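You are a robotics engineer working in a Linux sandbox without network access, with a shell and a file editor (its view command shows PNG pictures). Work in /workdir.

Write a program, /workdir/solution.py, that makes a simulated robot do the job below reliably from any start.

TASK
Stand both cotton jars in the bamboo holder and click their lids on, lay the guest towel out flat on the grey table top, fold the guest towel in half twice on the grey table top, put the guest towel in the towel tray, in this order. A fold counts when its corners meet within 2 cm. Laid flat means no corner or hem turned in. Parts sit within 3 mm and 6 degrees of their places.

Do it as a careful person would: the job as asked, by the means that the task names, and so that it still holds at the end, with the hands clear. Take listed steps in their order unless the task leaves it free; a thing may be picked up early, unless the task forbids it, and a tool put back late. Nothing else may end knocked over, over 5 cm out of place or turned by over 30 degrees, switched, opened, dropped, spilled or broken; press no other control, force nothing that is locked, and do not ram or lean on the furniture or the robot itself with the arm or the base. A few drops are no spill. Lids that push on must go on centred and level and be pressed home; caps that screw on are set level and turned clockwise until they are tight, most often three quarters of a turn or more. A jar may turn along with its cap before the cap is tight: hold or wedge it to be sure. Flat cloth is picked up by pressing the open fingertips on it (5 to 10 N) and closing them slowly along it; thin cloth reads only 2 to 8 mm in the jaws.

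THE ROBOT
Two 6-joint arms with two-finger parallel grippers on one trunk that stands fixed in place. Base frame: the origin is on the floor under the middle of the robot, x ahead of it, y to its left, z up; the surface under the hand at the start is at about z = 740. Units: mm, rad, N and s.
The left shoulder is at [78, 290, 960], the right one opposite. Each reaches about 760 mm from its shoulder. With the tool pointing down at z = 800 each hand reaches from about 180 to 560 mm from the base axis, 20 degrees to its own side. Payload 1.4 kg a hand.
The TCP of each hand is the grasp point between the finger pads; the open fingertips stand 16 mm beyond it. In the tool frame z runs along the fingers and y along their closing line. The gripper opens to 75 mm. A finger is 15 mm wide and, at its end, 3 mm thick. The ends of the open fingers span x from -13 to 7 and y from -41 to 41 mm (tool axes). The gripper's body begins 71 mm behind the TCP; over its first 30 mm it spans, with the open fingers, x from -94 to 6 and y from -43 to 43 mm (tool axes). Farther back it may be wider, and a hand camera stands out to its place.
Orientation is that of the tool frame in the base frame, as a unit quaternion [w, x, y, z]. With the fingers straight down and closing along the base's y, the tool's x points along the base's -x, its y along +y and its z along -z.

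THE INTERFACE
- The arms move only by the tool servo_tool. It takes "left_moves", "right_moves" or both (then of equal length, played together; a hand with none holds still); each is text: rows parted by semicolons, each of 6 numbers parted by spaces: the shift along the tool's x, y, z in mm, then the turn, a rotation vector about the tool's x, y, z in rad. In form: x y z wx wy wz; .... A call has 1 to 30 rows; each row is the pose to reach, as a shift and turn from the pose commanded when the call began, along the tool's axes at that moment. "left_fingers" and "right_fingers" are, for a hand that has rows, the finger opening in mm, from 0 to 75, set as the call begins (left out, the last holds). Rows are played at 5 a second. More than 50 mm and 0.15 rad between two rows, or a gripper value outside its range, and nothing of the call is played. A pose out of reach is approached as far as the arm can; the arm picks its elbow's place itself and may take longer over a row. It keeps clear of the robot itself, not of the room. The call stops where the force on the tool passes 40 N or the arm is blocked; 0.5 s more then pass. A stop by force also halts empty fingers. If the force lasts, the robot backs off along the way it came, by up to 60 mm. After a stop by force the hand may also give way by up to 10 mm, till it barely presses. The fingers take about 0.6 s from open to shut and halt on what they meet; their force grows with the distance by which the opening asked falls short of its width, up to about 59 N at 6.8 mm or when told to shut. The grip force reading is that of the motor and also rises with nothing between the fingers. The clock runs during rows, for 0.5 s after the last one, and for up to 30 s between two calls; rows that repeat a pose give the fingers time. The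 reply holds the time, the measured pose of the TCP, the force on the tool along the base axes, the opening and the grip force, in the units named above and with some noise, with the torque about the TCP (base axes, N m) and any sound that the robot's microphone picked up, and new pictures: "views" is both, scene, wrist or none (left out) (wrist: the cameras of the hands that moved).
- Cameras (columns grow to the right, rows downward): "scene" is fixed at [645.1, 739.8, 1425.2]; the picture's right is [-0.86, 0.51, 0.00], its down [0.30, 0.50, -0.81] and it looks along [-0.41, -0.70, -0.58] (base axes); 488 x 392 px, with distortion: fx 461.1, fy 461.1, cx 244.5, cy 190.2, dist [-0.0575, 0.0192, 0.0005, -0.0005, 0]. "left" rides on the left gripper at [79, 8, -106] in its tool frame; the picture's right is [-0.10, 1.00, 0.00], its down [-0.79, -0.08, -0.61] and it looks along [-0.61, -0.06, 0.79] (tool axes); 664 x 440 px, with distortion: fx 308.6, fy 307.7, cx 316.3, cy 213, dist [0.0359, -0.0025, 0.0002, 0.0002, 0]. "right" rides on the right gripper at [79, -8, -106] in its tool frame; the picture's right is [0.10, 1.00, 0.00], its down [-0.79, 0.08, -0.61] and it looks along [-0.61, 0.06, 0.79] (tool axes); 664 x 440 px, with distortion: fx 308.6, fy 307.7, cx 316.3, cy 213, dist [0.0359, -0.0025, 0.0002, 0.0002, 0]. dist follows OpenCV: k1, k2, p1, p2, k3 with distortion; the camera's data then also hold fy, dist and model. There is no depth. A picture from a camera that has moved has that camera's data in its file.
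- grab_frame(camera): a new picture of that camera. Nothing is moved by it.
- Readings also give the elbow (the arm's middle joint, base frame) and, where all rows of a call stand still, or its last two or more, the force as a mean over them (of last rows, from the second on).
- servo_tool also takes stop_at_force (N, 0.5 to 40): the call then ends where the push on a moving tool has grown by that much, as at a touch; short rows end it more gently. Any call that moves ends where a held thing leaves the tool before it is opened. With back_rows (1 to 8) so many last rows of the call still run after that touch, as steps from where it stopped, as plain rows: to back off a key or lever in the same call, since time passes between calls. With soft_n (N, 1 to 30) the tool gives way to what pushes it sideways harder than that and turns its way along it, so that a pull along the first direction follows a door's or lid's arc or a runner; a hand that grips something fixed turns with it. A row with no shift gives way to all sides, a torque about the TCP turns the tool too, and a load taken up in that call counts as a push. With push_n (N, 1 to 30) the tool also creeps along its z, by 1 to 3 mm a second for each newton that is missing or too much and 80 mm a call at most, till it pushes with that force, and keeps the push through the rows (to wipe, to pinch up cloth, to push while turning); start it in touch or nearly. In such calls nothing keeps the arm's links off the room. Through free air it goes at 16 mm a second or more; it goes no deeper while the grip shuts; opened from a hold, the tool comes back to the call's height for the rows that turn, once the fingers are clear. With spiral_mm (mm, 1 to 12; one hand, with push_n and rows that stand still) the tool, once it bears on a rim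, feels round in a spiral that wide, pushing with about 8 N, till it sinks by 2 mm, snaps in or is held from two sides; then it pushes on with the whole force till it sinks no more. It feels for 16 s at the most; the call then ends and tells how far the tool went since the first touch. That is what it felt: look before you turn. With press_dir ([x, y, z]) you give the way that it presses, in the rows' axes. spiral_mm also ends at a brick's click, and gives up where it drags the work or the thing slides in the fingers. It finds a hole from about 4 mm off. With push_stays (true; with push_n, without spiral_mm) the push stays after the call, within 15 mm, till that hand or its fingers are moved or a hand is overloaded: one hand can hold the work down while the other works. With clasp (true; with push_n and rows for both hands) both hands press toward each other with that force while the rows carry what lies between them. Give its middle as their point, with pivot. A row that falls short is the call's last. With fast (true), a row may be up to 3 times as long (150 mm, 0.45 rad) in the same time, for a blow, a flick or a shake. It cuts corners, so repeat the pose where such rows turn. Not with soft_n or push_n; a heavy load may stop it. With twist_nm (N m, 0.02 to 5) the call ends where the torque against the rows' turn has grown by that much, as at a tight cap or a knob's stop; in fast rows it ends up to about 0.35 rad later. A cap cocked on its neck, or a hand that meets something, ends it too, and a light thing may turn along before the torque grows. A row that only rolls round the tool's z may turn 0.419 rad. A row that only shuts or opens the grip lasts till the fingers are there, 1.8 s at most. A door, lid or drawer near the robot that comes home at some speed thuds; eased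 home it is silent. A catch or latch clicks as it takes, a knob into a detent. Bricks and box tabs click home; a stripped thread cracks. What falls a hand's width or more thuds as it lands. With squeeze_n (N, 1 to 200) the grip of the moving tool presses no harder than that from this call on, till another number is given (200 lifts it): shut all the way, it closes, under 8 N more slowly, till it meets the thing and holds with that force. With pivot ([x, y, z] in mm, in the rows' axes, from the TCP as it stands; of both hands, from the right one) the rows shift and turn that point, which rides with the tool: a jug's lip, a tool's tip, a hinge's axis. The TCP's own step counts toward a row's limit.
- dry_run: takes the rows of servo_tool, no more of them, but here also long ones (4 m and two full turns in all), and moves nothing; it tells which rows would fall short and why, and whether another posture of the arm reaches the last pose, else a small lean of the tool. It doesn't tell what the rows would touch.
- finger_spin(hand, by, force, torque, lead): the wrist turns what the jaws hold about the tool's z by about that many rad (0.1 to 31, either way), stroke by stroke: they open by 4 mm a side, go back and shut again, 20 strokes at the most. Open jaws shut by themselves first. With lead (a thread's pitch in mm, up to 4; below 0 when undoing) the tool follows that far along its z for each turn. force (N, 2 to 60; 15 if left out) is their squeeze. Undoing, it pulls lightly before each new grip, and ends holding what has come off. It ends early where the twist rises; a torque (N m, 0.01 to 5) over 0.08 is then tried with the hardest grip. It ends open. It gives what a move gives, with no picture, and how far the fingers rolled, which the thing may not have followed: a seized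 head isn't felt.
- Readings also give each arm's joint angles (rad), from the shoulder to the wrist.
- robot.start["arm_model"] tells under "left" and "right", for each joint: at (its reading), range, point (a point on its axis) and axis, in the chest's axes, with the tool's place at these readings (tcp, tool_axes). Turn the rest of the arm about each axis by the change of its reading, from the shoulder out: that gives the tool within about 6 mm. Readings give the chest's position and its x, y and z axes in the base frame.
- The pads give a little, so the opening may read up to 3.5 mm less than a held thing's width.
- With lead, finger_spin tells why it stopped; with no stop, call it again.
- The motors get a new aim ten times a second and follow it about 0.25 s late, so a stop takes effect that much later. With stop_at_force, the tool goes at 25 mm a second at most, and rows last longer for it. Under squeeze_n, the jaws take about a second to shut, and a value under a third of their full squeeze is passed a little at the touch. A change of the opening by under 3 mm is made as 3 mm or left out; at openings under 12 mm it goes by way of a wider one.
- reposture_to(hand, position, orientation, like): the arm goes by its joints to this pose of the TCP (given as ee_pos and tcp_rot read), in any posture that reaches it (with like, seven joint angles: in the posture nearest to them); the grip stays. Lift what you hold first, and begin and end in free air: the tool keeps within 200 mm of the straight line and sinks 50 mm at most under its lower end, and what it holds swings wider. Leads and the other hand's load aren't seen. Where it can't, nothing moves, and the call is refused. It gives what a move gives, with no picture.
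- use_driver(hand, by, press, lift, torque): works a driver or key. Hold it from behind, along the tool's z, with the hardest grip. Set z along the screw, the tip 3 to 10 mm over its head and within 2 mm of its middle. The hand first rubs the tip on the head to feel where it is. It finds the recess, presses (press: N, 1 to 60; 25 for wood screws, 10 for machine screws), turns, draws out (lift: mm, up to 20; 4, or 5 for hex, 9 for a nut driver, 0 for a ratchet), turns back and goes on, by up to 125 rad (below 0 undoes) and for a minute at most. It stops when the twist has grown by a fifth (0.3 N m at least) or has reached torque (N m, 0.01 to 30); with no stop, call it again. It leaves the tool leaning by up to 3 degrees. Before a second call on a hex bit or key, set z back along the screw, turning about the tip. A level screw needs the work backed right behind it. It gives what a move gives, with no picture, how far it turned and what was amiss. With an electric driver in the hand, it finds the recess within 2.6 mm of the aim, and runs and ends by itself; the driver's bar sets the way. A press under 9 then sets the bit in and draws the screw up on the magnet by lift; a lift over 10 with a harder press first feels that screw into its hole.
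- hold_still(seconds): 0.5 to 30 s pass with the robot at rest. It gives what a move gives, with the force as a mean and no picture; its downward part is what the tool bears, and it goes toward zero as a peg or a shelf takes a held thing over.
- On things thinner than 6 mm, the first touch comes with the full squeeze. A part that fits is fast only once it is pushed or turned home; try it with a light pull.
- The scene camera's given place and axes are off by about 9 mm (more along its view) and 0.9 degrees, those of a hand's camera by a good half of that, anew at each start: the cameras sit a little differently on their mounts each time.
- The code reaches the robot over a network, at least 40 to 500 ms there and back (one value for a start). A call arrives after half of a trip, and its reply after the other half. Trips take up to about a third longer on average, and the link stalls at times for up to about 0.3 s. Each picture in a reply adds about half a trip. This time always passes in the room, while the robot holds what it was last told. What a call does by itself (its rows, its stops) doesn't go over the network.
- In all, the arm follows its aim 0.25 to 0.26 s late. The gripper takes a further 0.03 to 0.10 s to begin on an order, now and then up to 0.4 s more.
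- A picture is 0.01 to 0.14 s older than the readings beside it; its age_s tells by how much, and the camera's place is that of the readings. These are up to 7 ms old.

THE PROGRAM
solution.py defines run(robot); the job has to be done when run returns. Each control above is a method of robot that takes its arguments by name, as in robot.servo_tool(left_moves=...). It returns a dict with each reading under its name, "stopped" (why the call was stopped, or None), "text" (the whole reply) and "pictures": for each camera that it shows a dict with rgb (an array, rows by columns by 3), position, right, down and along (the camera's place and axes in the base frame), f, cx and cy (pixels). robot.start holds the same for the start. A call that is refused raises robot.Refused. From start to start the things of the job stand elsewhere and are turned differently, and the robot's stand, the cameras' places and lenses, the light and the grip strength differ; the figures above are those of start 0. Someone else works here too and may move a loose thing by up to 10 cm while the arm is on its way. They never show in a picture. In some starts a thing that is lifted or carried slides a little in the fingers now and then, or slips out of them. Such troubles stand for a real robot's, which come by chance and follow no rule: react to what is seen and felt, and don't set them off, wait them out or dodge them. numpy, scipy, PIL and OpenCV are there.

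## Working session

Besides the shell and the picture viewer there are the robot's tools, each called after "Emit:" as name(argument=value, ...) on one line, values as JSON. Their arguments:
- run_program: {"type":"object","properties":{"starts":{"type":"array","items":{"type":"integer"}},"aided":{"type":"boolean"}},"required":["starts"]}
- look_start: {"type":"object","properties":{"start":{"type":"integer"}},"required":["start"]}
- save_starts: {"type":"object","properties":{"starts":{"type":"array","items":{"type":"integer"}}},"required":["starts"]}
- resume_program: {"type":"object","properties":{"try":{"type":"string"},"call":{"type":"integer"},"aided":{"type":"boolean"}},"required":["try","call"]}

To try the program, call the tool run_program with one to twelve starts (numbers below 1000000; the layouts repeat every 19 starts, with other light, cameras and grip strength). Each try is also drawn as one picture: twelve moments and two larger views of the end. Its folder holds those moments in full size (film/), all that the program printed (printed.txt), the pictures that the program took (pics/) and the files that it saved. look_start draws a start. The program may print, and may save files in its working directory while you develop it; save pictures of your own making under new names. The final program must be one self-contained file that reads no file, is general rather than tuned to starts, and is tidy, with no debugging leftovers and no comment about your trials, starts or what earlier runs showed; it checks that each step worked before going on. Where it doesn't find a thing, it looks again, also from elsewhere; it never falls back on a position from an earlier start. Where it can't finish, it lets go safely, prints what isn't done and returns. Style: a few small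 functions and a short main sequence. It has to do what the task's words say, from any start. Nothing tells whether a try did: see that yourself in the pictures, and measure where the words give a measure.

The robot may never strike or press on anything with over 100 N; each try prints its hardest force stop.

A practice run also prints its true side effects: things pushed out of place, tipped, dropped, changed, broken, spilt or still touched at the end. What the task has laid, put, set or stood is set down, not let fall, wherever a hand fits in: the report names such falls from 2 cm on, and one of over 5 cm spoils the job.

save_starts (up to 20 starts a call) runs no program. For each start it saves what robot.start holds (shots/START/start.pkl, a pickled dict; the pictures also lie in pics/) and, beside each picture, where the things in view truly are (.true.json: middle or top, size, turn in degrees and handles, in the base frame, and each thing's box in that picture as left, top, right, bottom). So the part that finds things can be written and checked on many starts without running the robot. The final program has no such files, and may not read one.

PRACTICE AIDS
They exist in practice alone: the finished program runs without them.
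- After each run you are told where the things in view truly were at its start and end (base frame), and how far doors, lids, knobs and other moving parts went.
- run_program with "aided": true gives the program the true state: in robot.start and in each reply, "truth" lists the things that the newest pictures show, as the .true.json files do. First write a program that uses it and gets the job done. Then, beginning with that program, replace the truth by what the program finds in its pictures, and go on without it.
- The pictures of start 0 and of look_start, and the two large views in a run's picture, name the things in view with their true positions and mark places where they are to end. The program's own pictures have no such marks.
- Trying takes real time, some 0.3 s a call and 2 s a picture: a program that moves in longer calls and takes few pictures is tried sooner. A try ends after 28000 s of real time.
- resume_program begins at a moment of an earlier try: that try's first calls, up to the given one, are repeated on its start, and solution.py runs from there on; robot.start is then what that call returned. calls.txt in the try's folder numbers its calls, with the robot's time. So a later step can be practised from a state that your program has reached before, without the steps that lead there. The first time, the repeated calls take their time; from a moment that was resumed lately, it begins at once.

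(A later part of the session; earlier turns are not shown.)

```bash
cd /workdir; ls; wc -l src/*.py; cat src/p1*.py src/p2*.py
```

```text
dev
pics
runs
shots
solution.py
src
start0
tmp
  247 src/p1_geometry.py
   87 src/p2_motion.py
  300 src/p3_vision.py
  308 src/p4_scene.py
  342 src/p5_jars.py
  619 src/p6_towel.py
 1903 total
"""Stand two cotton jars in their holder and lid them; flatten, fold and put away a guest towel.

The arms' readings are centimetres and degrees off, so the program first looks round with the hand
cameras and fits the arms' errors together with the places of the things. All poses after that are
true ones: 4 x 4 matrices in the base frame, in millimetres.
"""
import copy
import itertools
from collections import namedtuple
from functools import cached_property
from operator import itemgetter

import cv2
import numpy as np
from scipy.ndimage import gaussian_filter1d, map_coordinates, maximum_filter1d
from scipy.spatial.transform import Rotation

TABLE = 740.0
UP = np.array([0.0, 0.0, 1.0])
by_first = itemgetter(0)


class Failed(Exception):
    """A step could not be done."""


# ---------------------------------------------------------------- geometry

def turn(vector):
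    return cv2.Rodrigues(np.asarray(vector, float))[0]


def turn_of(rotation):
    sine = (rotation - rotation.T)[[2, 0, 1], [1, 2, 0]] / 2
    if np.trace(rotation) < 0:
        return Rotation.from_matrix(rotation).as_rotvec()
    return sine / np.sinc(np.arctan2(length(sine), (np.trace(rotation) - 1) / 2) / np.pi)


def about_y(angle):
    return turn([0, angle, 0])


def about_z(angle):
    return turn([0, 0, angle])


def frame(place=(0, 0, 0), rotation=None):
    pose = np.eye(4)
    pose[:3, 3] = place
    if rotation is not None:
        pose[:3, :3] = rotation
    return pose


def nudge(twist):
    return frame(twist[:3], turn(twist[3:]))


def twist_of(pose):
    return np.r_[pose[:3, 3], turn_of(pose[:3, :3])]


def inverse(pose):
    return frame(-pose[:3, 3] @ pose[:3, :3], pose[:3, :3].T)


def carry(pose, points):
    return np.asarray(points, float) @ pose[:3, :3].T + pose[:3, 3]


def shifted(pose, shift):
    return frame(shift) @ pose


def raised(pose, z):
    return shifted(pose, UP * max(0, z - pose[2, 3]))


def between(first, last, share):
    swing = turn(share * turn_of(first[:3, :3].T @ last[:3, :3]))
    return frame(first[:3, 3] + share * (last[:3, 3] - first[:3, 3]), first[:3, :3] @ swing)


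def length(vector):
    return np.sqrt(np.einsum("...i,...i", vector, vector))


def unit(vector):
    return vector / (length(vector)[..., None] + 1e-12)


def heading(vector):
    return np.arctan2(vector[1], vector[0])


def toward(angle):
    return np.array([np.cos(angle), np.sin(angle)])


def left_of(vector):
    return np.stack([-vector[..., 1], vector[..., 0]], -1)


def at_height(place, z):
    return np.array([place[0], place[1], z])


def off_segment(points, first, last):
    share = np.clip((points - first) @ (last - first) / (length(last - first) ** 2 + 1e-9), 0, 1)
    return length(points - first - share[..., None] * (last - first))


# ---------------------------------------------------------------- the arms' geometry

DOWN = np.diag([-1.0, 1.0, -1.0])
LOWEST = np.array([-2.583, -1.536, 0.5, -1.536, 0.035, -2.059])
HIGHEST = np.array([3.019, 2.059, 3.054, 1.536, 3.107, 2.059])
UPPER_ARM, FOREARM, WRIST_DROP = 264.0, np.array([245.0, 0, 60]), 74.0
WRIST_TO_TCP = np.array([44.0, 0, 166.3])
# The arm's errors: six joint offsets, the shift and lean of its foot, the give of four joints.
USUAL_ERRORS = np.r_[np.zeros(10), -0.012, 0, 1e-3, 1.8e-3, 5.5e-3, 0.03]
ERROR_SPREAD = np.r_[0.02, 0.02, 0.02, 0.06, 0.04, 0.06, 12, 7, 6, 0.004, 0.008, 0.002, 5e-4, 1e-3, 2e-3, 0.016]
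STIFFNESS = np.array([420.0, 420.0, 280.0, 24.0, 24.0, 24.0])
CAMERA_MOUNT = {"left": frame([79.5, 7.9, -105.7], turn([-0.496, -0.548, 1.602])),
                "right": frame([79.5, -7.9, -105.7], turn([-0.533, -0.484, 1.416]))}


def aimed(bearing, tilt=0.0, spin=0.0):
    """The tool pointing down, leaned out along a bearing by tilt and rolled about its axis by spin."""
    return about_z(bearing) @ about_y(-tilt) @ about_z(spin) @ DOWN


class Arm:
    """One arm: its chain of joints, its fitted errors and its camera's mount."""

    def __init__(self, name):
        self.name = name
        self.side = 1.0 if name == "left" else -1.0
        self.foot = np.array([60.0, 300.0 * self.side, 960.0])
        self.errors = USUAL_ERRORS.copy()
        self.mount = CAMERA_MOUNT[name]
        self.white = self.reading = self.joints = self.opening = self.force = self.held = self.order = None
        self.calls = 0

    def chain(self, joints):
        """The tool's pose and the places of shoulder, elbow and the two wrist joints, as built."""
        rotation = about_z(-self.side * joints[0])
        places = [self.foot + rotation[:, 0] * 20]
        links = (UP * UPPER_ARM, FOREARM, -UP * WRIST_DROP)
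        for angle, link in zip(joints[1:4] - [0, np.pi / 2, np.pi / 2], links):
            rotation = rotation @ about_y(angle)
            places.append(places[-1] + rotation @ link)
        rotation = rotation @ turn([self.side * (joints[4] - np.pi / 2), 0, 0])
        rotation = rotation @ about_z(self.side * joints[5]) @ DOWN
        return frame(places[-1] + rotation @ WRIST_TO_TCP, rotation), np.array(places)

    def solve(self, pose):
        """The joint angles of a pose as built; one out of reach gives a straight elbow."""
        wrist = carry(pose, -WRIST_TO_TCP) - self.foot
        bearing = heading(wrist)
        m = about_z(-bearing) @ pose[:3, :3] @ DOWN
        pitch, sway = np.arctan2(m[0, 2], m[2, 2]), np.arcsin(np.clip(-m[1, 2], -1, 1))
        out = length(wrist[:2]) - 20 + WRIST_DROP * np.sin(pitch)
        up = wrist[2] + WRIST_DROP * np.cos(pitch)
        fore = length(FOREARM)
        bend = np.arccos(np.clip((out**2 + up**2 - UPPER_ARM**2 - fore**2) / (2 * UPPER_ARM * fore), -1, 1))
        shoulder = np.arctan2(out, up) - np.arctan2(fore * np.sin(bend), UPPER_ARM + fore * np.cos(bend))
        elbow = bend + np.arctan2(FOREARM[2], FOREARM[0])
        return np.array([-self.side * bearing, shoulder, elbow, pitch + np.pi - shoulder - elbow,
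                         np.pi / 2 + self.side * sway, self.side * np.arctan2(m[1, 0], m[1, 1])])

    def load(self, joints):
        """The torque of the arm's own weight on its second to fifth joint, in N m."""
        tool, places = self.chain(joints)
        middles = np.vstack([(places[:3] + places[1:]) / 2, places[3] + tool[:3, :3] @ [5, 0, 57]])
        weights = np.array([12.8, 9.8, 4.4, 11.3]) / 1000
        moments = np.array([weights[k:] @ (middles[k:, :2] - places[k, :2]) for k in range(4)])
        out = toward(-self.side * joints[0])
        return np.r_[moments[:3] @ out, self.side * np.cos(joints[1:4].sum()) * moments[3] @ left_of(out)]

    def truly(self, joints, errors=None, load=None):
        """Where the tool truly is when the motors read these angles."""
        errors = self.errors if errors is None else errors
        give = np.r_[0, errors[12:] * (self.load(joints) if load is None else load), 0]
        stand = frame(self.foot) @ nudge(errors[6:12]) @ frame(-self.foot)
        return stand @ self.chain(joints + errors[:6] + give)[0]

    def to_joints(self, pose):
        """The motor angles that put the tool truly at a pose."""
        stand = frame(self.foot) @ nudge(self.errors[6:12]) @ frame(-self.foot)
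        joints = self.solve(inverse(stand) @ pose) - self.errors[:6]
        return joints - np.r_[0, self.errors[12:] * self.load(joints), 0]

    def slack(self, pose):
        """How far, in rad, the joints stay from their ends, and the elbow from straight; below zero: out of reach."""
        joints = self.to_joints(pose)
        return min(((joints - LOWEST) * [1, 1, 0.5, 1, 1, 1]).min(), (HIGHEST - joints).min())

    def pressing(self, pose, force):
        """The order that makes the soft joints push straight down with a force, the tool resting at a pose."""
        joints = self.solve(pose)
        levers = self.chain(joints)[0][2, 3] - np.array([self.chain(joints + step)[0][2, 3] for step in np.eye(6) / 1000])
        return self.chain(joints + force * levers / STIFFNESS)[0]

    def swing(self, first, last):
        """Poses from one to another with the joints turning evenly, no lower than a straight line."""
        start, end = self.to_joints(first), self.to_joints(last)
        count = rows_between(first, last, ROW_SHIFT)
        path = [self.truly(start + (end - start) * (k + 1) / count) for k in range(count)]
        heights = np.linspace(first[2, 3], last[2, 3], count + 1)[1:]
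        return [raised(pose, z) for pose, z in zip(path[:-1], heights)] + [last]

    def bearing(self, place):
        return heading(np.asarray(place)[:2] - self.foot[:2])

    def distance(self, place):
        return length(np.asarray(place)[:2] - self.foot[:2])

    def polar(self, inward, distance, z, tilt=0.0, spin=0.0):
        """A pose by its bearing toward the robot's middle and its distance from the arm's foot."""
        bearing = -self.side * inward
        place = at_height(self.foot[:2] + distance * toward(bearing), z)
        return frame(place, aimed(bearing, tilt, -self.side * spin))

    def body(self, pose=None):
        """Points along the arm and its hand, at a pose or as they stand."""
        tool, places = self.chain(self.joints if pose is None else self.to_joints(pose))
        line = np.vstack([places, carry(tool, [[-44, 0, -100], [0, 0, -30], [0, 0, -100], [79, 0, -106]])])
        return np.linspace(line[:-1], line[1:], 6).reshape(-1, 3)

    @property
    def pose(self):
        return self.truly(self.joints)

    @property
    def place(self):
        return self.pose[:3, 3]

    @property
    def aim(self):
        """The pose that the arm was last told to take."""
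        return self.truly(self.solve(self.order))

    def built(self, pose):
        """What the arm reads when it truly is at a pose."""
        return self.chain(self.to_joints(pose))[0]


# ---------------------------------------------------------------- moving

ROW_SHIFT, ROW_TURN = 45.0, 0.13


def rows_between(first, last, step):
    shift = length(last[:3, 3] - first[:3, 3])
    swing = length(turn_of(first[:3, :3].T @ last[:3, :3]))
    return int(np.ceil(max(1, shift / step, swing / ROW_TURN)))


class Rig:
    """The robot, commanded in true poses."""

    def __init__(self, robot):
        self.robot, self.heard, self.stopped = robot, "", False
        self.arms = (Arm("left"), Arm("right"))
        self.note(robot.start)
        for arm in self.arms:
            arm.order = arm.reading

    def other(self, arm):
        return self.arms[arm is self.arms[0]]

    def note(self, reply):
        self.reply = reply
        self.heard += str(reply.get("heard", ""))
        for arm in self.arms:
            w, x, y, z = reply[arm.name + "_tcp_rot"]
            arm.reading = frame(reply[arm.name + "_ee_pos"], Rotation.from_quat([x, y, z, w]).as_matrix())
            arm.joints = arm.solve(arm.reading)
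            arm.opening = reply[arm.name + "_opening"]
            arm.force = np.array(reply[arm.name + "_ft_force"])

    def send(self, rows, fingers=None, **options):
        """Play {arm: [pose from the last order, ...]} in one call; tell whether it stopped early."""
        for arm, poses in rows.items():
            options[arm.name + "_moves"] = "; ".join(" ".join("%.4f" % v for v in twist_of(p)) for p in poses)
            if fingers is not None:
                options[arm.name + "_fingers"] = fingers
        self.note(self.robot.servo_tool(**options))
        self.stopped = bool(self.reply["stopped"]) or any("out of reach" in key for key in self.reply)
        for arm, poses in rows.items():
            # The standing order is not told: after a stop or a push it is the reading, and near it otherwise.
            arm.calls = 1 if self.stopped or "push_n" in options else min(arm.calls + 1, 6)
            arm.order = between(arm.reading, arm.order @ poses[-1], 1 - 1 / arm.calls)
        return self.stopped

    def play(self, steps, views=None, **options):
        """Play {arm: [pose, ...]}, a row for each pose."""
        count = len(next(iter(steps.values())))
        for begin in range(0, count, 30):
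            if views and begin + 30 >= count:
                options["views"] = views
            if self.send({arm: [inverse(arm.order) @ arm.built(pose) for pose in poses[begin:begin + 30]]
                          for arm, poses in steps.items()}, **options):
                break
        return self.stopped

    def move(self, ways, step=ROW_SHIFT, rest=0, **options):
        """Move in straight lines through {arm: [pose, ...]}, both arms in time, and rest so many rows."""
        steps = {arm: [arm.aim] for arm in ways}
        for index in range(max(len(way) for way in ways.values())):
            goals = {arm: way[min(index, len(way) - 1)] for arm, way in ways.items()}
            count = max(rows_between(steps[arm][-1], goal, step) for arm, goal in goals.items())
            for arm, goal in goals.items():
                steps[arm] += [between(steps[arm][-1], goal, (k + 1) / count) for k in range(count)]
        return self.play({arm: poses[1:] + poses[-1:] * rest for arm, poses in steps.items()}, **options)

    def stay(self, arms, rows, **options):
        return self.send({arm: [np.eye(4)] * rows for arm in arms}, **options)

    def press(self, arm, force):
        """Push straight down from where the tool rests, slowly up to a force, and ease off again."""
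        shares = np.r_[np.linspace(0.1, 1, 10), 1, 1, 0.7, 0.4, 0.15, 0]
        return self.send({arm: [inverse(arm.order) @ arm.pressing(arm.reading, force * share) for share in shares]})

    def views(self, *arms):
        """Pictures from some hands, once they have come to rest."""
        for _ in range(4):
            before = [arm.place for arm in arms]
            self.stay(arms, 1, views="wrist")
            if max(length(arm.place - place) for arm, place in zip(arms, before)) < 2.5:
                break
        return [View(arm, self.reply["pictures"][arm.name], self.other(arm).body()) for arm in arms]
```

```bash
cd /workdir; cat src/p3*.py
```

```text
# ---------------------------------------------------------------- pictures

# A finger's outline as the hand camera sees it, with the jaws wide open (tool frame).
FINGER = np.array([[6.3, 60, -48.8], [6, 45.1, -12.1], [5.8, 40.2, 16], [4.6, 37.9, 16],
                   [-5.1, 37.6, 15.2], [-17.5, 37.6, 1.4], [-45, 39.3, -30]])


class View:
    """A hand camera's picture, with the reading of its arm."""

    def __init__(self, arm, picture, beside):
        self.arm, self.picture, self.beside = arm, picture, beside
        self.joints, self.opening = arm.joints, arm.opening

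    @property
    def camera(self):
        return self.arm.truly(self.joints) @ self.arm.mount

    def pixels(self, points):
        """Where points given in the camera's frame show in the picture."""
        lens = self.picture
        x, y = np.moveaxis(points[..., :2] / np.maximum(points[..., 2:], 1.0), -1, 0)
        r2 = np.minimum(x * x + y * y, 3.0)
        gain = 1 + float(lens["dist"][0]) * r2 + float(lens["dist"][1]) * r2 * r2
        return np.stack([lens["f"] * x * gain + lens["cx"], lens["fy"] * y * gain + lens["cy"]], -1)

    @cached_property
    def layers(self):
        """Brightness and colour differences, with the table as white."""
        rgb = cv2.GaussianBlur(self.picture["rgb"].astype(np.float32), (0, 0), 0.7) / self.arm.white
        red, green, blue = cv2.split(rgb)
        light = (red + green + blue) / 3
        return {"light": light, "dark": -light, "either": light, "brown": red - blue, "green": 2 * (green - red),
                "tint": cv2.GaussianBlur(2 * (green - red) / (light + 0.05), (0, 0), 1.0)}

    def coloured(self, name):
        light = self.layers["light"] + 0.05
        brown, green = self.layers["brown"] / light, self.layers["green"] / light
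        if name == "bamboo":
            return (brown > 0.33) & (-green < 1.04 * brown) & (-green > 0.6 * brown)
        if name == "walnut":
            return (brown > 0.33) & (-green > 1.04 * brown)
        if name == "sage":
            return (green > 0.17) & (green < 0.58) & (brown > -0.36 * green) & (brown < 0)
        if name == "teal":
            return (green > 0.5) & (brown < -0.38 * green) & (brown > -0.9 * green)
        return (light > 0.6) & (abs(brown) < 0.07) & (abs(green) < 0.08)

    @cached_property
    def clear(self):
        """The pixels that neither this hand nor the other arm covers."""
        covered = np.zeros(self.picture["rgb"].shape[:2], np.uint8)
        to_camera = inverse(self.arm.mount)
        finger = np.vstack([FINGER, [[-45, 39, -70], [6, 62, -75]]]) - [0, (75 - self.opening) / 2, 0]
        for side in (1, -1):
            cv2.fillPoly(covered, [self.pixels(carry(to_camera, finger * [1, side, 1])).astype(np.int32)], 1)
        covered[int(self.pixels(carry(to_camera, [6, 0, -60]))[1]) - 15:] = 1
        for point in carry(inverse(self.camera), self.beside):
            if point[2] > 60 and length(point[:2]) < 1.7 * point[2]:
                radius = 60 * self.picture["f"] * length(point) / point[2] ** 2
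                cv2.circle(covered, self.pixels(point).astype(int).tolist(), int(radius), 1, -1)
        clear = cv2.dilate(covered, np.ones((11, 11), np.uint8)) == 0
        clear[:2] = clear[:, :2] = clear[:, -2:] = False
        return clear

    def without(self, things):
        """This view with the pixels left out that some things cover."""
        covered = np.zeros(self.clear.shape, np.uint8)
        for thing in things:
            near = carry(inverse(self.camera) @ thing.pose, drum(JAR_RADIUS + 2, (0, KINDS[thing.kind].height)))
            if near[:, 2].min() > 30:
                cv2.fillConvexPoly(covered, cv2.convexHull(self.pixels(near).astype(np.int32)), 1)
        view = copy.copy(self)
        view.layers, view.clear = self.layers, self.clear & (covered == 0)
        return view

    def from_above(self, image, grid, z):
        """An image of this view laid on a level plane, and how well each cell is seen (0: not at all)."""
        camera = self.camera.astype(np.float32)
        rays = np.dstack([grid.places, np.full(grid.places.shape[:2], z, np.float32)]) - camera[:3, 3]
        points = rays @ camera[:3, :3]
        where = self.pixels(points).astype(np.float32)
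        distance = length(rays)
        seen = cv2.remap(self.clear.astype(np.uint8), where, None, cv2.INTER_NEAREST) > 0
        seen &= (points[..., 2] > 30) & (-rays[..., 2] > 0.4 * distance)
        sharpness = -rays[..., 2] * 400 / distance**2
        return cv2.remap(image.astype(np.float32), where, None, cv2.INTER_LINEAR), seen * sharpness


class Grid:
    """Square cells on the table; rows run along y and columns along x."""

    def __init__(self, centre, reach, cell):
        steps = np.arange(-int(reach / cell), int(reach / cell) + 1) * cell
        self.cell = cell
        self.places = (np.dstack(np.meshgrid(steps, steps)) + np.asarray(centre)[:2]).astype(np.float32)

    def index(self, places):
        return (np.asarray(places)[..., :2] - self.places[0, 0]) / self.cell

    def read(self, image, places):
        return sample(image, self.index(places))


def sample(image, where):
    return map_coordinates(image, [where[..., 1], where[..., 0]], float, order=1)


def table_white(pictures):
    """The colour that the table has for one camera."""
    rgb = np.vstack([p["rgb"][:170:4, ::4].reshape(-1, 3) for p in pictures]).astype(np.float32)
    light = rgb.mean(1, keepdims=True) + 1
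    bright = light[:, 0] > np.percentile(light, 85)
    tint = np.median((rgb / light)[bright], 0)
    alike = (abs(rgb / light - tint).max(1) < 0.025) & (light[:, 0] > 0.7 * light[bright].min())
    return tint * np.median(light[alike])


# ---------------------------------------------------------------- shapes, and fitting them to pictures

def ring(radius, z, x=0.0):
    angles = np.linspace(0, 2 * np.pi, 48, endpoint=False)
    return np.c_[x + radius * np.cos(angles), radius * np.sin(angles), np.full(48, z)]


def slab(long, wide, heights):
    return np.array(list(itertools.product((-long / 2, long / 2), (-wide / 2, wide / 2), heights)))


def drum(radius, heights):
    return np.vstack([ring(radius, z) for z in heights])


JAR_RADIUS, JAR_HEIGHT = 24.5, 70.0
LID_PLUG, LID_TOP, KNOB_TOP = 6.0, 12.6, 28.0
POCKET_SPACING, POCKET_FLOOR, HOLDER_TOP = 43.0, 8.0, 20.0
JARS = ("green jar", "white jar")

# size: the footprint (one number: round). spot: a colour, its height, the cell to search with, and the
# bands, by distance from the footprint's edge, that have the colour and that lack it. outlines: convex
# bodies, each with the layer that is higher inside it and the pixels by which blur makes it look wider.
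Kind = namedtuple("Kind", "size height spot outlines")
KINDS = {
    "holder": Kind((160, 72), HOLDER_TOP, ("bamboo", 10, 5, (-40, -3), (12, 20)),
                   [(slab(160.4, 72.1, (0.6, HOLDER_TOP)), "brown", -0.26)]
                   + [(ring(25.9, 19.8, x), "dark", -0.12) for x in (-POCKET_SPACING, POCKET_SPACING)]),
    "tray": Kind((230, 290), 25, ("walnut", 12, 10, (-50, -6), (14, 34)),
                 [(slab(227, 287.4, (4.8, 26.9)), "brown", -0.26)]),
    "table": Kind((1400, 700), 0, ("grey", 0, 16, (-90, -8), (8, 70)), [(slab(1400.7, 697, (-1.1,)), "light", 0.58)]),
    "lid": Kind((49,), KNOB_TOP, ("bamboo", 10, 2.5, (-25, -3), (6, 12)),
                [(drum(24.4, (LID_PLUG, LID_TOP)), "brown", -0.26)]),
    "green jar": Kind((49,), JAR_HEIGHT, ("sage", 69, 1.5, (-3, -0.5), (-25, -15)),
                      [(drum(24.3, (1.5, 70.4)), "tint", -0.14)]),
    "white jar": Kind((49,), JAR_HEIGHT, ("ridge", 69.8, 1.5, (-2.5, -0.5), (-7, -4.5)),
                      [(ring(22.4, 69.8), "dark", -0.7), (ring(23.8, 69.8), "light", 0.5),
                       (drum(24.3, (1.5, 70.4)), "either", 0)]),
    "towel": Kind((240,), 60, None, []),
}


def outside(kind, places):
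    """How far places, in a thing's own frame, lie outside its footprint."""
    size = np.array(KINDS[kind].size)
    if len(size) == 1:
        return length(places[..., :2]) - size[0] / 2
    beyond = abs(places[..., :2]) - size / 2
    return length(np.maximum(beyond, 0)) + np.minimum(beyond.max(-1), 0)


def evidence(views, colour, grid, z):
    """From -1 to 1: how surely each cell has a colour, over all views that see it; 0 where none does."""
    total, weight = 0.0, 1e-6
    for view in views:
        if colour == "ridge":
            light, seen = view.from_above(view.layers["light"], grid, z)
            vote = np.clip((light / (cv2.GaussianBlur(light, (0, 0), 2.5) + 0.05) - 0.96) / 0.04, -1, 1)
            vote *= 1 - view.from_above(view.coloured("bamboo"), grid, z)[0]
        else:
            vote, seen = view.from_above(np.where(view.coloured(colour), 1, -0.99), grid, z)
        total, weight = total + vote * seen**2, weight + seen**2
    return (total / weight).astype(np.float32)


def spot(views, kind, centre, reach, foot=TABLE, count=1):
    """The likeliest rough poses of a kind of thing near a place, as (score, pose)."""
    size = KINDS[kind].size
    colour, z, cell, with_colour, without = KINDS[kind].spot
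    span = length(size) / 2 + max(without[1], 2)
    grid, stencil = Grid(centre, reach + span, cell), Grid((0, 0), span, cell)
    votes = evidence(views, colour, grid, foot + z)
    yaws = np.arange(0, np.pi, 4 * cell / length(size)) if len(size) == 2 else [0.0]
    scores = []
    for yaw in yaws:
        away = outside(kind, stencil.places @ about_z(yaw)[:2, :2])
        within, around = ((away >= low) & (away <= high) for low, high in (with_colour, without))
        pattern = (within / within.sum() - around / around.sum()) / 2
        scores.append(cv2.filter2D(votes, -1, pattern.astype(np.float32), borderType=cv2.BORDER_CONSTANT))
    best = np.where(length(grid.places - np.asarray(centre)[:2]) <= reach, np.max(scores, 0), -1)
    found = []
    for _ in range(count):
        at = np.unravel_index(best.argmax(), best.shape)
        yaw = yaws[np.argmax([score[at] for score in scores])]
        found.append((best[at], frame(at_height(grid.places[at], foot), about_z(yaw))))
        best[length(grid.places - grid.places[at]) < 0.9 * min(size)] = -1
    return found


def silhouette(seen, body):
    """Points, three pixels or so apart, on the outline of a convex body, and the outline's direction."""
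    near = carry(seen, body)
    if near[:, 2].min() > 30:
        corners = body[cv2.convexHull((near[:, :2] / near[:, 2:]).astype(np.float32), returnPoints=False)[:, 0]]
    else:
        corners = body[cv2.convexHull(body[:, :2].astype(np.float32), clockwise=True, returnPoints=False)[:, 0]]
    return along(corners, np.roll(corners, -1, 0), max(length(near).min() / 100, length(np.ptp(body, axis=0)) / 150))


def along(starts, ends, spacing):
    counts = np.maximum(1, length(ends - starts) / spacing).astype(int)
    shares = np.concatenate([(np.arange(n) + 0.5) / n for n in counts])[:, None]
    starts, ends = np.repeat(starts, counts, 0), np.repeat(ends, counts, 0)
    return starts + shares * (ends - starts), unit(ends - starts)


def edge_offsets(view, seen, points, directions, layer, blur, reach):
    """For outline points: how they move in the picture with the thing's twist, how far off their
    edges are (nan: none), and which of them are in sight."""
    near = carry(seen, points)
    where = view.pixels(near)
    outward = -left_of(unit(view.pixels(near + 0.01 * directions @ seen[:3, :3].T) - where))
    steps = np.arange(-reach - 1, reach + 1.1, 0.25)
    across = where[:, None] + steps[:, None] * outward[:, None]
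    in_sight = (near[:, 2] > 30) & (sample(view.clear, across[:, ::8]).min(1) > 0.99)
    profile = sample(view.layers[layer], across)
    drop = profile[:, :-4] - profile[:, 4:]
    drop = abs(drop) if layer == "either" else drop
    best = drop.argmax(1)
    sharp = (drop.max(1) > 0.025) & (best > 0) & (best < drop.shape[1] - 1)
    depth = np.maximum(near[:, 2:], 30)
    pull = np.c_[outward, -(outward * near[:, :2] / depth).sum(1)] * view.picture["f"] / depth @ seen[:3, :3]
    return np.c_[pull, np.cross(points, pull)], np.where(sharp, steps[2:-2][best] - blur, np.nan), in_sight


Fit = namedtuple("Fit", "seen gain offset shown matched")
ON_TABLE = np.array([30, 30, 1.0, 0.005, 0.005, 0.3])
ROUGHLY = np.array([30, 30, 15, 0.03, 0.03, 0.3])


def fit_outlines(view, seen, trace, reach, spread):
    """Fit a thing's pose in the camera's frame to the edges along trace(pose).

    The fit tells what the edges say of a further twist (gain @ twist = offset, in units of their
    noise), the share of the outline that is in sight and the share of that with an edge on it.
    """
    guess = seen
    for reach in np.maximum(2, reach * np.array([1, 0.7, 0.4, 0.2, 0.1, 0])):
        parts = [edge_offsets(view, seen, *part, np.round(reach)) for part in trace(seen)]
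        gain, offset, in_sight = (np.concatenate(column) for column in zip(*parts))
        used = in_sight & np.isfinite(offset)
        if used.sum() < 12:
            return None
        gain, offset, twist = gain[used], offset[used], np.zeros(6)
        for tolerance in (reach, reach / 2, reach / 4):
            weight = np.sqrt(min(1, 20 / used.sum())) / 0.25 / np.hypot(1, (offset - gain @ twist) / tolerance) ** 2
            twist = np.linalg.lstsq(np.vstack([gain * weight[:, None], np.diag(1 / spread)]),
                                    np.r_[offset * weight, twist_of(inverse(seen) @ guess) / spread])[0]
        seen, offset = seen @ nudge(twist), offset - gain @ twist
    summary = np.linalg.qr(np.c_[gain, offset] * weight[:, None], "r")[:6]
    return Fit(seen, summary[:, :6], summary[:, 6], in_sight.mean(), (abs(offset) < 0.8).sum() / in_sight.sum())


def fit(view, kind, pose, reach, spread=ON_TABLE):
    """Fit a kind of thing to a view, from a rough pose; a jar in its pocket has its foot hidden."""
    hidden = 11 if kind in JARS and abs(pose[2, 3] - TABLE - POCKET_FLOOR) < 4 else -np.inf

    def trace(seen):
        return [(*silhouette(seen, np.maximum(body, [-np.inf, -np.inf, hidden])), layer, blur)
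                for body, layer, blur in KINDS[kind].outlines]

    return fit_outlines(view, inverse(view.camera) @ pose, trace, reach, spread)


def fit_mount(arm, pictures):
    """Find how the camera sits on its hand from the open fingers, which stand still in all pictures."""
    mean = dict(pictures[0], rgb=np.mean([p["rgb"] for p in pictures], 0))
    view = View(arm, mean, [])
    view.clear = np.ones(mean["rgb"].shape[:2], bool)
    built = CAMERA_MOUNT[arm.name]
    fingers = [carry(inverse(built), finger) for finger in (FINGER[::-1], FINGER * [1, -1, 1])]
    points, directions = along(np.vstack([f[:-1] for f in fingers]), np.vstack([f[1:] for f in fingers]), 1.5)
    shifts = np.array(list(itertools.product(np.arange(-16, 17.0), np.arange(-16, 17.0), np.arange(-15, 16.0, 3))))
    where = view.pixels(points[::3] + shifts[:, None])
    outward = -3 * left_of(unit(view.pixels(points + 0.01 * directions) - view.pixels(points)))[::3]
    contrast = sample(view.layers["dark"], where - outward) - sample(view.layers["dark"], where + outward)
    first = frame(shifts[np.minimum(contrast, 0.4).mean(1).argmax()])
    found = fit_outlines(view, first, lambda _: [(points, directions, "dark", 0)], 6, np.r_[[4.0] * 3, [0.006] * 3])
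    if found:
        arm.mount = built @ inverse(found.seen)
```

```bash
cd /workdir; cat src/p4*.py
```

```text
# ---------------------------------------------------------------- the things on the table

class Thing:
    """A thing of some kind; its pose has the origin in the middle of its foot. Its seat is its pocket's number."""

    def __init__(self, kind, pose):
        self.kind, self.pose, self.seat = kind, pose, None

    @property
    def place(self):
        return self.pose[:3, 3]


Sighting = namedtuple("Sighting", "arm joints thing fit")
SIGHTING_NOISE = np.array([0.4, 0.4, 0.4, 0.0015, 0.0015, 0.0015])


def adjust(arms, sightings, rounds=8):
    """Fit the arms' errors and the things' places to all sightings; tell each sighting's misfit."""
    things = list(dict.fromkeys(s.thing for s in sightings))
    postures = {id(s.joints): (s.arm, s.joints, s.arm.load(s.joints)) for s in sightings}
    whiten = np.array([np.linalg.inv(np.linalg.cholesky(np.eye(6) + s.fit.gain * SIGHTING_NOISE**2 @ s.fit.gain.T))
                       for s in sightings])
    count = len(USUAL_ERRORS)
    scale = np.r_[ERROR_SPREAD, 100, 100, 1]
    columns = np.array([np.r_[count * arms.index(s.arm) + np.arange(count),
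                              2 * count + 3 * things.index(s.thing) + np.arange(3)] for s in sightings])

    def slide(step):
        return nudge([step[0], step[1], 0, 0, 0, step[2]])

    def misfits(change):
        cameras = {key: inverse(arm.truly(joints, arm.errors + change[:count], load) @ arm.mount)
                   for key, (arm, joints, load) in postures.items()}
        moved = slide(change[count:])
        twists = [twist_of(inverse(s.fit.seen) @ cameras[id(s.joints)] @ s.thing.pose @ moved) for s in sightings]
        raw = [s.fit.gain @ twist - s.fit.offset for s, twist in zip(sightings, twists)]
        return np.einsum("nij,nj->ni", whiten, raw)

    for _ in range(rounds):
        misfit = misfits(0 * scale)
        slopes = np.stack([(misfits(1e-4 * change) - misfit) / 1e-4 for change in np.diag(scale)], -1)
        weight = 1 / np.hypot(1, length(misfit) / max(4, 2 * np.median(length(misfit))))
        design = np.zeros((len(sightings), 6, 2 * count + 3 * len(things)))
        np.put_along_axis(design, columns[:, None].repeat(6, 1), slopes * weight[:, None, None], 2)
        design = design.reshape(-1, design.shape[2])
        drift = np.r_[np.ravel([(arm.errors - USUAL_ERRORS) / ERROR_SPREAD for arm in arms]), [0] * 3 * len(things)]
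        step = -np.linalg.solve(design.T @ design + np.eye(len(drift)),
                                design.T @ (misfit * weight[:, None]).ravel() + drift)
        for arm, change in zip(arms, step[:2 * count].reshape(2, -1)):
            arm.errors = arm.errors + change * ERROR_SPREAD
        for thing, change in zip(things, step[2 * count:].reshape(-1, 3)):
            thing.pose = thing.pose @ slide(change * scale[count:] * [1, 1, len(KINDS[thing.kind].size) - 1])
    return length(misfits(0 * scale))


def convincing(found, shown=0.6, matched=0.6):
    return found is not None and found.shown >= shown and found.matched >= matched


def first_sightings(views, kind):
    """Sightings of a thing that there is one of, each view on its own, before the arms are fitted."""
    finds = []
    for view in views:
        score, pose = spot([view], kind, view.arm.foot, 800)[0]
        found = fit(view, kind, pose, 10, ROUGHLY) if score > 0.45 else None
        if convincing(found):
            finds.append((view, pose, found))
    if not finds:
        return []
    middle = min((pose for _, pose, _ in finds), key=lambda p: sum(length(p - q)[:2].sum() for _, q, _ in finds))
    thing, sightings = Thing(kind, middle), []
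    for view, pose, found in finds:
        if pose[:3, 0] @ middle[:3, 0] < 0:
            found = fit(view, kind, pose @ frame(rotation=about_z(np.pi)), 10, ROUGHLY)
        if found and length(pose[:2, 3] - middle[:2, 3]) < 130 and abs(pose[:3, 0] @ middle[:3, 0]) > 0.9:
            sightings.append(Sighting(view.arm, view.joints, thing, found))
    return sightings


# Where the hands look from at first: degrees inward, distance, height, degrees of tilt and of spin.
SURVEY = [(-70, 200, 985, -5, 0), (-30, 190, 975, -10, 0), (-15, 330, 1120, 35, 100), (0, 190, 975, -10, 0),
          (10, 330, 990, 5, 0), (15, 300, 920, 10, 35), (25, 330, 1120, 35, -100), (38, 330, 1000, 5, 0),
          (48, 210, 975, -10, 0)]
NEEDED = {"table": 1, "holder": 1, "tray": 1, "lid": 2, "green jar": 1, "white jar": 1}


def hand_points(opening):
    """Points on the fingers, the gripper's body and the camera, in the tool's frame."""
    finger = np.vstack([FINGER, [[-20, 45, -12], [6, 62, -72], [-45, 55, -72]]]) - [0, (75 - opening) / 2, 0]
    finger = np.vstack([finger, (finger + np.roll(finger, 1, 0)) / 2])
    body = np.array(list(itertools.product((-94, -60, -27, 6), (-43, 0, 43), (-71, -105, -150))))
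    camera = np.array(list(itertools.product((40, 65, 93), (-22, 22), (-96, -125))))
    return np.vstack([finger, finger * [1, -1, 1], body, camera])


class Scene:
    """What is known of the things on the table, and moves that keep clear of them."""

    def __init__(self, rig):
        self.rig, self.things, self.sightings, self.barred = rig, [], [], []

    def all(self, *kinds):
        return [thing for thing in self.things if thing.kind in kinds]

    def one(self, kind):
        return self.all(kind)[0]

    def inside_table(self, places):
        return -outside("table", carry(inverse(self.one("table").pose), np.insert(places[..., :2], 2, 0, -1)))

    def stand_gap(self, points):
        """The least distance of some points from the robot's platform and from the feet of its arms."""
        gaps = [(abs(points - [50, 0, 828]) - [118, 437, 33]).max(1)]
        gaps += [np.maximum(length((points - arm.foot)[:, :2]) - 66, abs(points[:, 2] - 930) - 80) for arm in self.rig.arms]
        return np.min(gaps)

    def gap(self, points, ignore=()):
        """The least distance of some points from the things and from the robot's stand."""
        gaps = [self.stand_gap(points)]
        for thing in self.things:
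            if thing.kind != "table" and thing not in ignore:
                local = carry(inverse(thing.pose), points)
                gaps.append(np.maximum(outside(thing.kind, local), local[:, 2] - KINDS[thing.kind].height).min())
        return min(gaps)

    def room(self, arm, pose, opening=None, ignore=()):
        """The least distance of a hand, and of what it holds, from anything.

        The robot keeps its own distance from its stand, and goes by its readings for that.
        """
        points = hand_points(arm.opening if opening is None else opening)
        as_read = self.stand_gap(carry(arm.built(pose), points)) - 2
        if arm.held:
            points = np.vstack([points, carry(arm.held.pose, drum(JAR_RADIUS, (0, 20))[::4])])
        points = carry(pose, points)
        return min(as_read, self.gap(points, ignore), points[:, 2].min() - TABLE)

    def way(self, arm, goal, room=12):
        """The lowest way to a pose that has room, or else the one with most room: up, across and down."""
        start, best = arm.aim, (-np.inf, None)
        room = min(room, max(12, min(self.room(arm, start), self.room(arm, goal)) - 5))
        for level in np.arange(min(start[2, 3], goal[2, 3]), max(start[2, 3], goal[2, 3], 980) + 12, 12):
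            across = [raised(start, level)] + arm.swing(raised(start, level), raised(goal, level))
            halves = [between(a, b, 0.5) for a, b in zip(across, across[1:])]
            least = min(min(self.room(arm, pose), 1000 * arm.slack(pose)) for pose in across[1:-1] + halves)
            if least >= room:
                return across + [goal]
            best = max(best, (least, across), key=by_first)
        return best[1] + [goal]

    def go(self, goals, room=12, **options):
        return self.rig.move({arm: self.way(arm, goal, room) for arm, goal in goals.items()}, **options)

    def look(self, goals, room=40, **options):
        self.go(goals, room, rest=1, **options)
        return self.rig.views(*goals)

    def park(self, *arms):
        goals = {arm: arm.polar(-0.3, 240, 980) for arm in arms}
        goals = {arm: goal for arm, goal in goals.items() if length(arm.place - goal[:3, 3]) > 30}
        if goals:
            self.go(goals, room=40)

    def viewpoint(self, arm, place, distance, swerve=0.0):
        """The steepest pose from which a hand's camera sees a place well clear of the fingers."""
        ahead = arm.mount[:3, 3] + distance * np.array([-0.29, 0, 0.957])
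        for tilt, closer in itertools.product(np.radians(np.arange(-15, 55, 5)), (1, 0.87)):
            rotation = aimed(arm.bearing(place) + swerve, tilt)
            pose = frame(place - rotation @ (ahead * [1, 1, closer]), rotation)
            if arm.slack(pose) > 0.06 and self.room(arm, pose, 75) > 25 and pose[2, 3] > TABLE + 125:
                return pose
        return None

    def sight(self, views, reach):
        """Fit each thing in each view, from where it is thought to be."""
        sightings = []
        for view, thing in itertools.product(views, [thing for thing in self.all(*NEEDED) if thing.seat is None]):
            bare = view.without(self.all(*JARS)) if thing.kind == "holder" else view
            found = fit(bare, thing.kind, thing.pose, reach, ROUGHLY)
            if convincing(found, 0.45 if len(KINDS[thing.kind].size) == 1 else 0.05, 0.5):
                sightings.append(Sighting(view.arm, view.joints, thing, found))
        return sightings

    def discover(self, views, kind):
        """Add the things of a kind that are still missing and that the views bear out."""
        for score, pose in spot(views, kind, (350, 0), 720, count=5):
            thing = Thing(kind, pose)
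            if len(self.all(kind)) == NEEDED[kind] or score < (0.2 if kind == "table" else 0.4):
                break
            if kind == "table" or (self.inside_table(thing.place) > 0 and self.gap(thing.place[None], self.all("towel")) > 10
                                   and any(convincing(fit(v, kind, pose, 6, ROUGHLY), 0.35) for v in views)):
                self.things.append(thing)

    def missing(self):
        return [kind for kind, count in NEEDED.items() if len(self.all(kind)) < count]

    def learn(self, views, reach):
        """Look for what is missing, and fit arms and things to the views anew."""
        for kind in self.missing():
            self.discover(views, kind)
        self.sightings = self.sight(views, reach)
        adjust(self.rig.arms, self.sightings, 5)

    def least_seen(self, views):
        """The place on the table, within an arm's reach, of which the views show least."""
        grid = Grid((350, 0), 720, 20)
        seen = np.max([view.from_above(view.clear, grid, TABLE + 50)[1] for view in views], 0)
        near = np.min([length(grid.places - arm.foot[:2]) for arm in self.rig.arms], 0) < 700
        lack = cv2.blur(near * (self.inside_table(grid.places) > 20) * np.maximum(0, 0.6 - seen), (7, 7))
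        return at_height(grid.places[np.unravel_index(lack.argmax(), lack.shape)], TABLE + 30)

    def survey(self):
        """Look round, find the things and fit the arms' errors to them, from coarse to fine."""
        arms, views = self.rig.arms, []
        for posts in zip(SURVEY[::-1], SURVEY):
            views += self.look({arm: arm.polar(np.radians(p[0]), p[1], p[2], *np.radians(p[3:]))
                                for arm, p in zip(arms, posts)})
        self.calibrate(views)
        grid = Grid((350, 0), 500, 10)
        heap = cv2.blur(evidence(views, "teal", grid, TABLE + 15), (17, 17)) - length(grid.places) / 2000
        self.things.append(Thing("towel", frame(at_height(grid.places.reshape(-1, 2)[heap.argmax()], TABLE))))
        for _ in range(6):
            if not self.missing():
                return
            place = self.least_seen(views)
            arm = min(arms, key=lambda arm: arm.distance(place))
            pose = self.viewpoint(arm, place, 380)
            if pose is not None:
                self.park(self.rig.other(arm))
                views += self.look({arm: pose})
                self.learn(views, 5)
        if self.missing():
            raise Failed("found no " + " and no ".join(self.missing()))

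    def calibrate(self, views):
        arms = self.rig.arms
        for arm in arms:
            pictures = [view.picture for view in views if view.arm is arm]
            arm.white = table_white(pictures)
            fit_mount(arm, pictures)
        rough = first_sightings(views, "holder") + first_sightings(views, "tray")
        if rough:
            adjust(arms, rough)
        self.discover(views, "table")
        if not self.things:
            raise Failed("found no table")
        for reach in (35, 15):
            adjust(arms, rough + self.sight(views, reach), 5)
        for reach in (8, 4):
            self.learn(views, reach)

    def moved(self, thing, pose):
        """Note a thing's new pose, with what stands on it; the sightings made so far keep the old ones."""
        change = pose @ inverse(thing.pose)
        riders = [other for other in self.things if other.place[2] > thing.place[2] + 1
                  and outside(thing.kind, carry(inverse(thing.pose), other.place)) < 0]
        for one in [thing] + riders:
            before = copy.copy(one)
            self.sightings = [s._replace(thing=before) if s.thing is one else s for s in self.sightings]
            one.pose = change @ one.pose

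    def measure(self, view, thing, shown=0.2):
        """A thing's pose as one view shows it, if it is about where it was."""
        bare = view.without(self.all(*JARS)) if thing.kind == "holder" else view
        found = fit(bare, thing.kind, thing.pose, 8)
        if not convincing(found, shown, {"white jar": 0.38, "green jar": 0.45}.get(thing.kind, 0.6)):
            return None
        pose = view.camera @ found.seen
        yaw = heading(pose[:, 0]) * (len(KINDS[thing.kind].size) - 1)
        return frame(at_height(pose[:2, 3], thing.place[2]), about_z(yaw))

    def refind(self, view, thing, near=None):
        """Measure a thing anew, also if someone has moved it; tell how far off it was (None: not found)."""
        before = thing.place
        pose = self.measure(view, thing)
        if pose is None:
            others = [other.place for other in self.all(thing.kind) if other is not thing]
            for score, guess in spot([view], thing.kind, before if near is None else near, 150, before[2], count=2):
                if pose is None and score > 0.3 and all(length(guess[:2, 3] - p[:2]) > 25 for p in others):
                    if guess[:3, 0] @ thing.pose[:3, 0] < 0:
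                        guess = guess @ frame(rotation=about_z(np.pi))
                    pose = self.measure(view, Thing(thing.kind, guess), 0.4)
        if pose is None:
            return None
        if length(twist_of(inverse(thing.pose) @ pose) * [1, 1, 1, 0, 0, 80 * (thing.kind == "holder")]) > 4:
            self.moved(thing, pose)
        self.sightings += self.sight([view], 5)
        adjust(self.rig.arms, self.sightings, 2)
        pose = self.measure(view, thing)
        thing.pose = thing.pose if pose is None else pose
        return length(thing.place - before)

    def search(self, thing, also=()):
        """Look for a thing from above, where it was and at other places, from one side after the other."""
        for swerve, place in itertools.product((0, 0.7, -0.7), [thing.place, *also]):
            place = at_height(place, thing.place[2] + KINDS[thing.kind].height / 2)
            for arm in sorted(self.rig.arms, key=lambda arm: (arm.held is not None, arm.distance(place))):
                pose = self.viewpoint(arm, place, 360, swerve)
                if pose is not None:
                    self.park(self.rig.other(arm))
                    view = self.look({arm: pose})[0]
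                    if self.refind(view, thing, place) is not None:
                        return view
                    break
        raise Failed("the %s is not to be found" % thing.kind)
```

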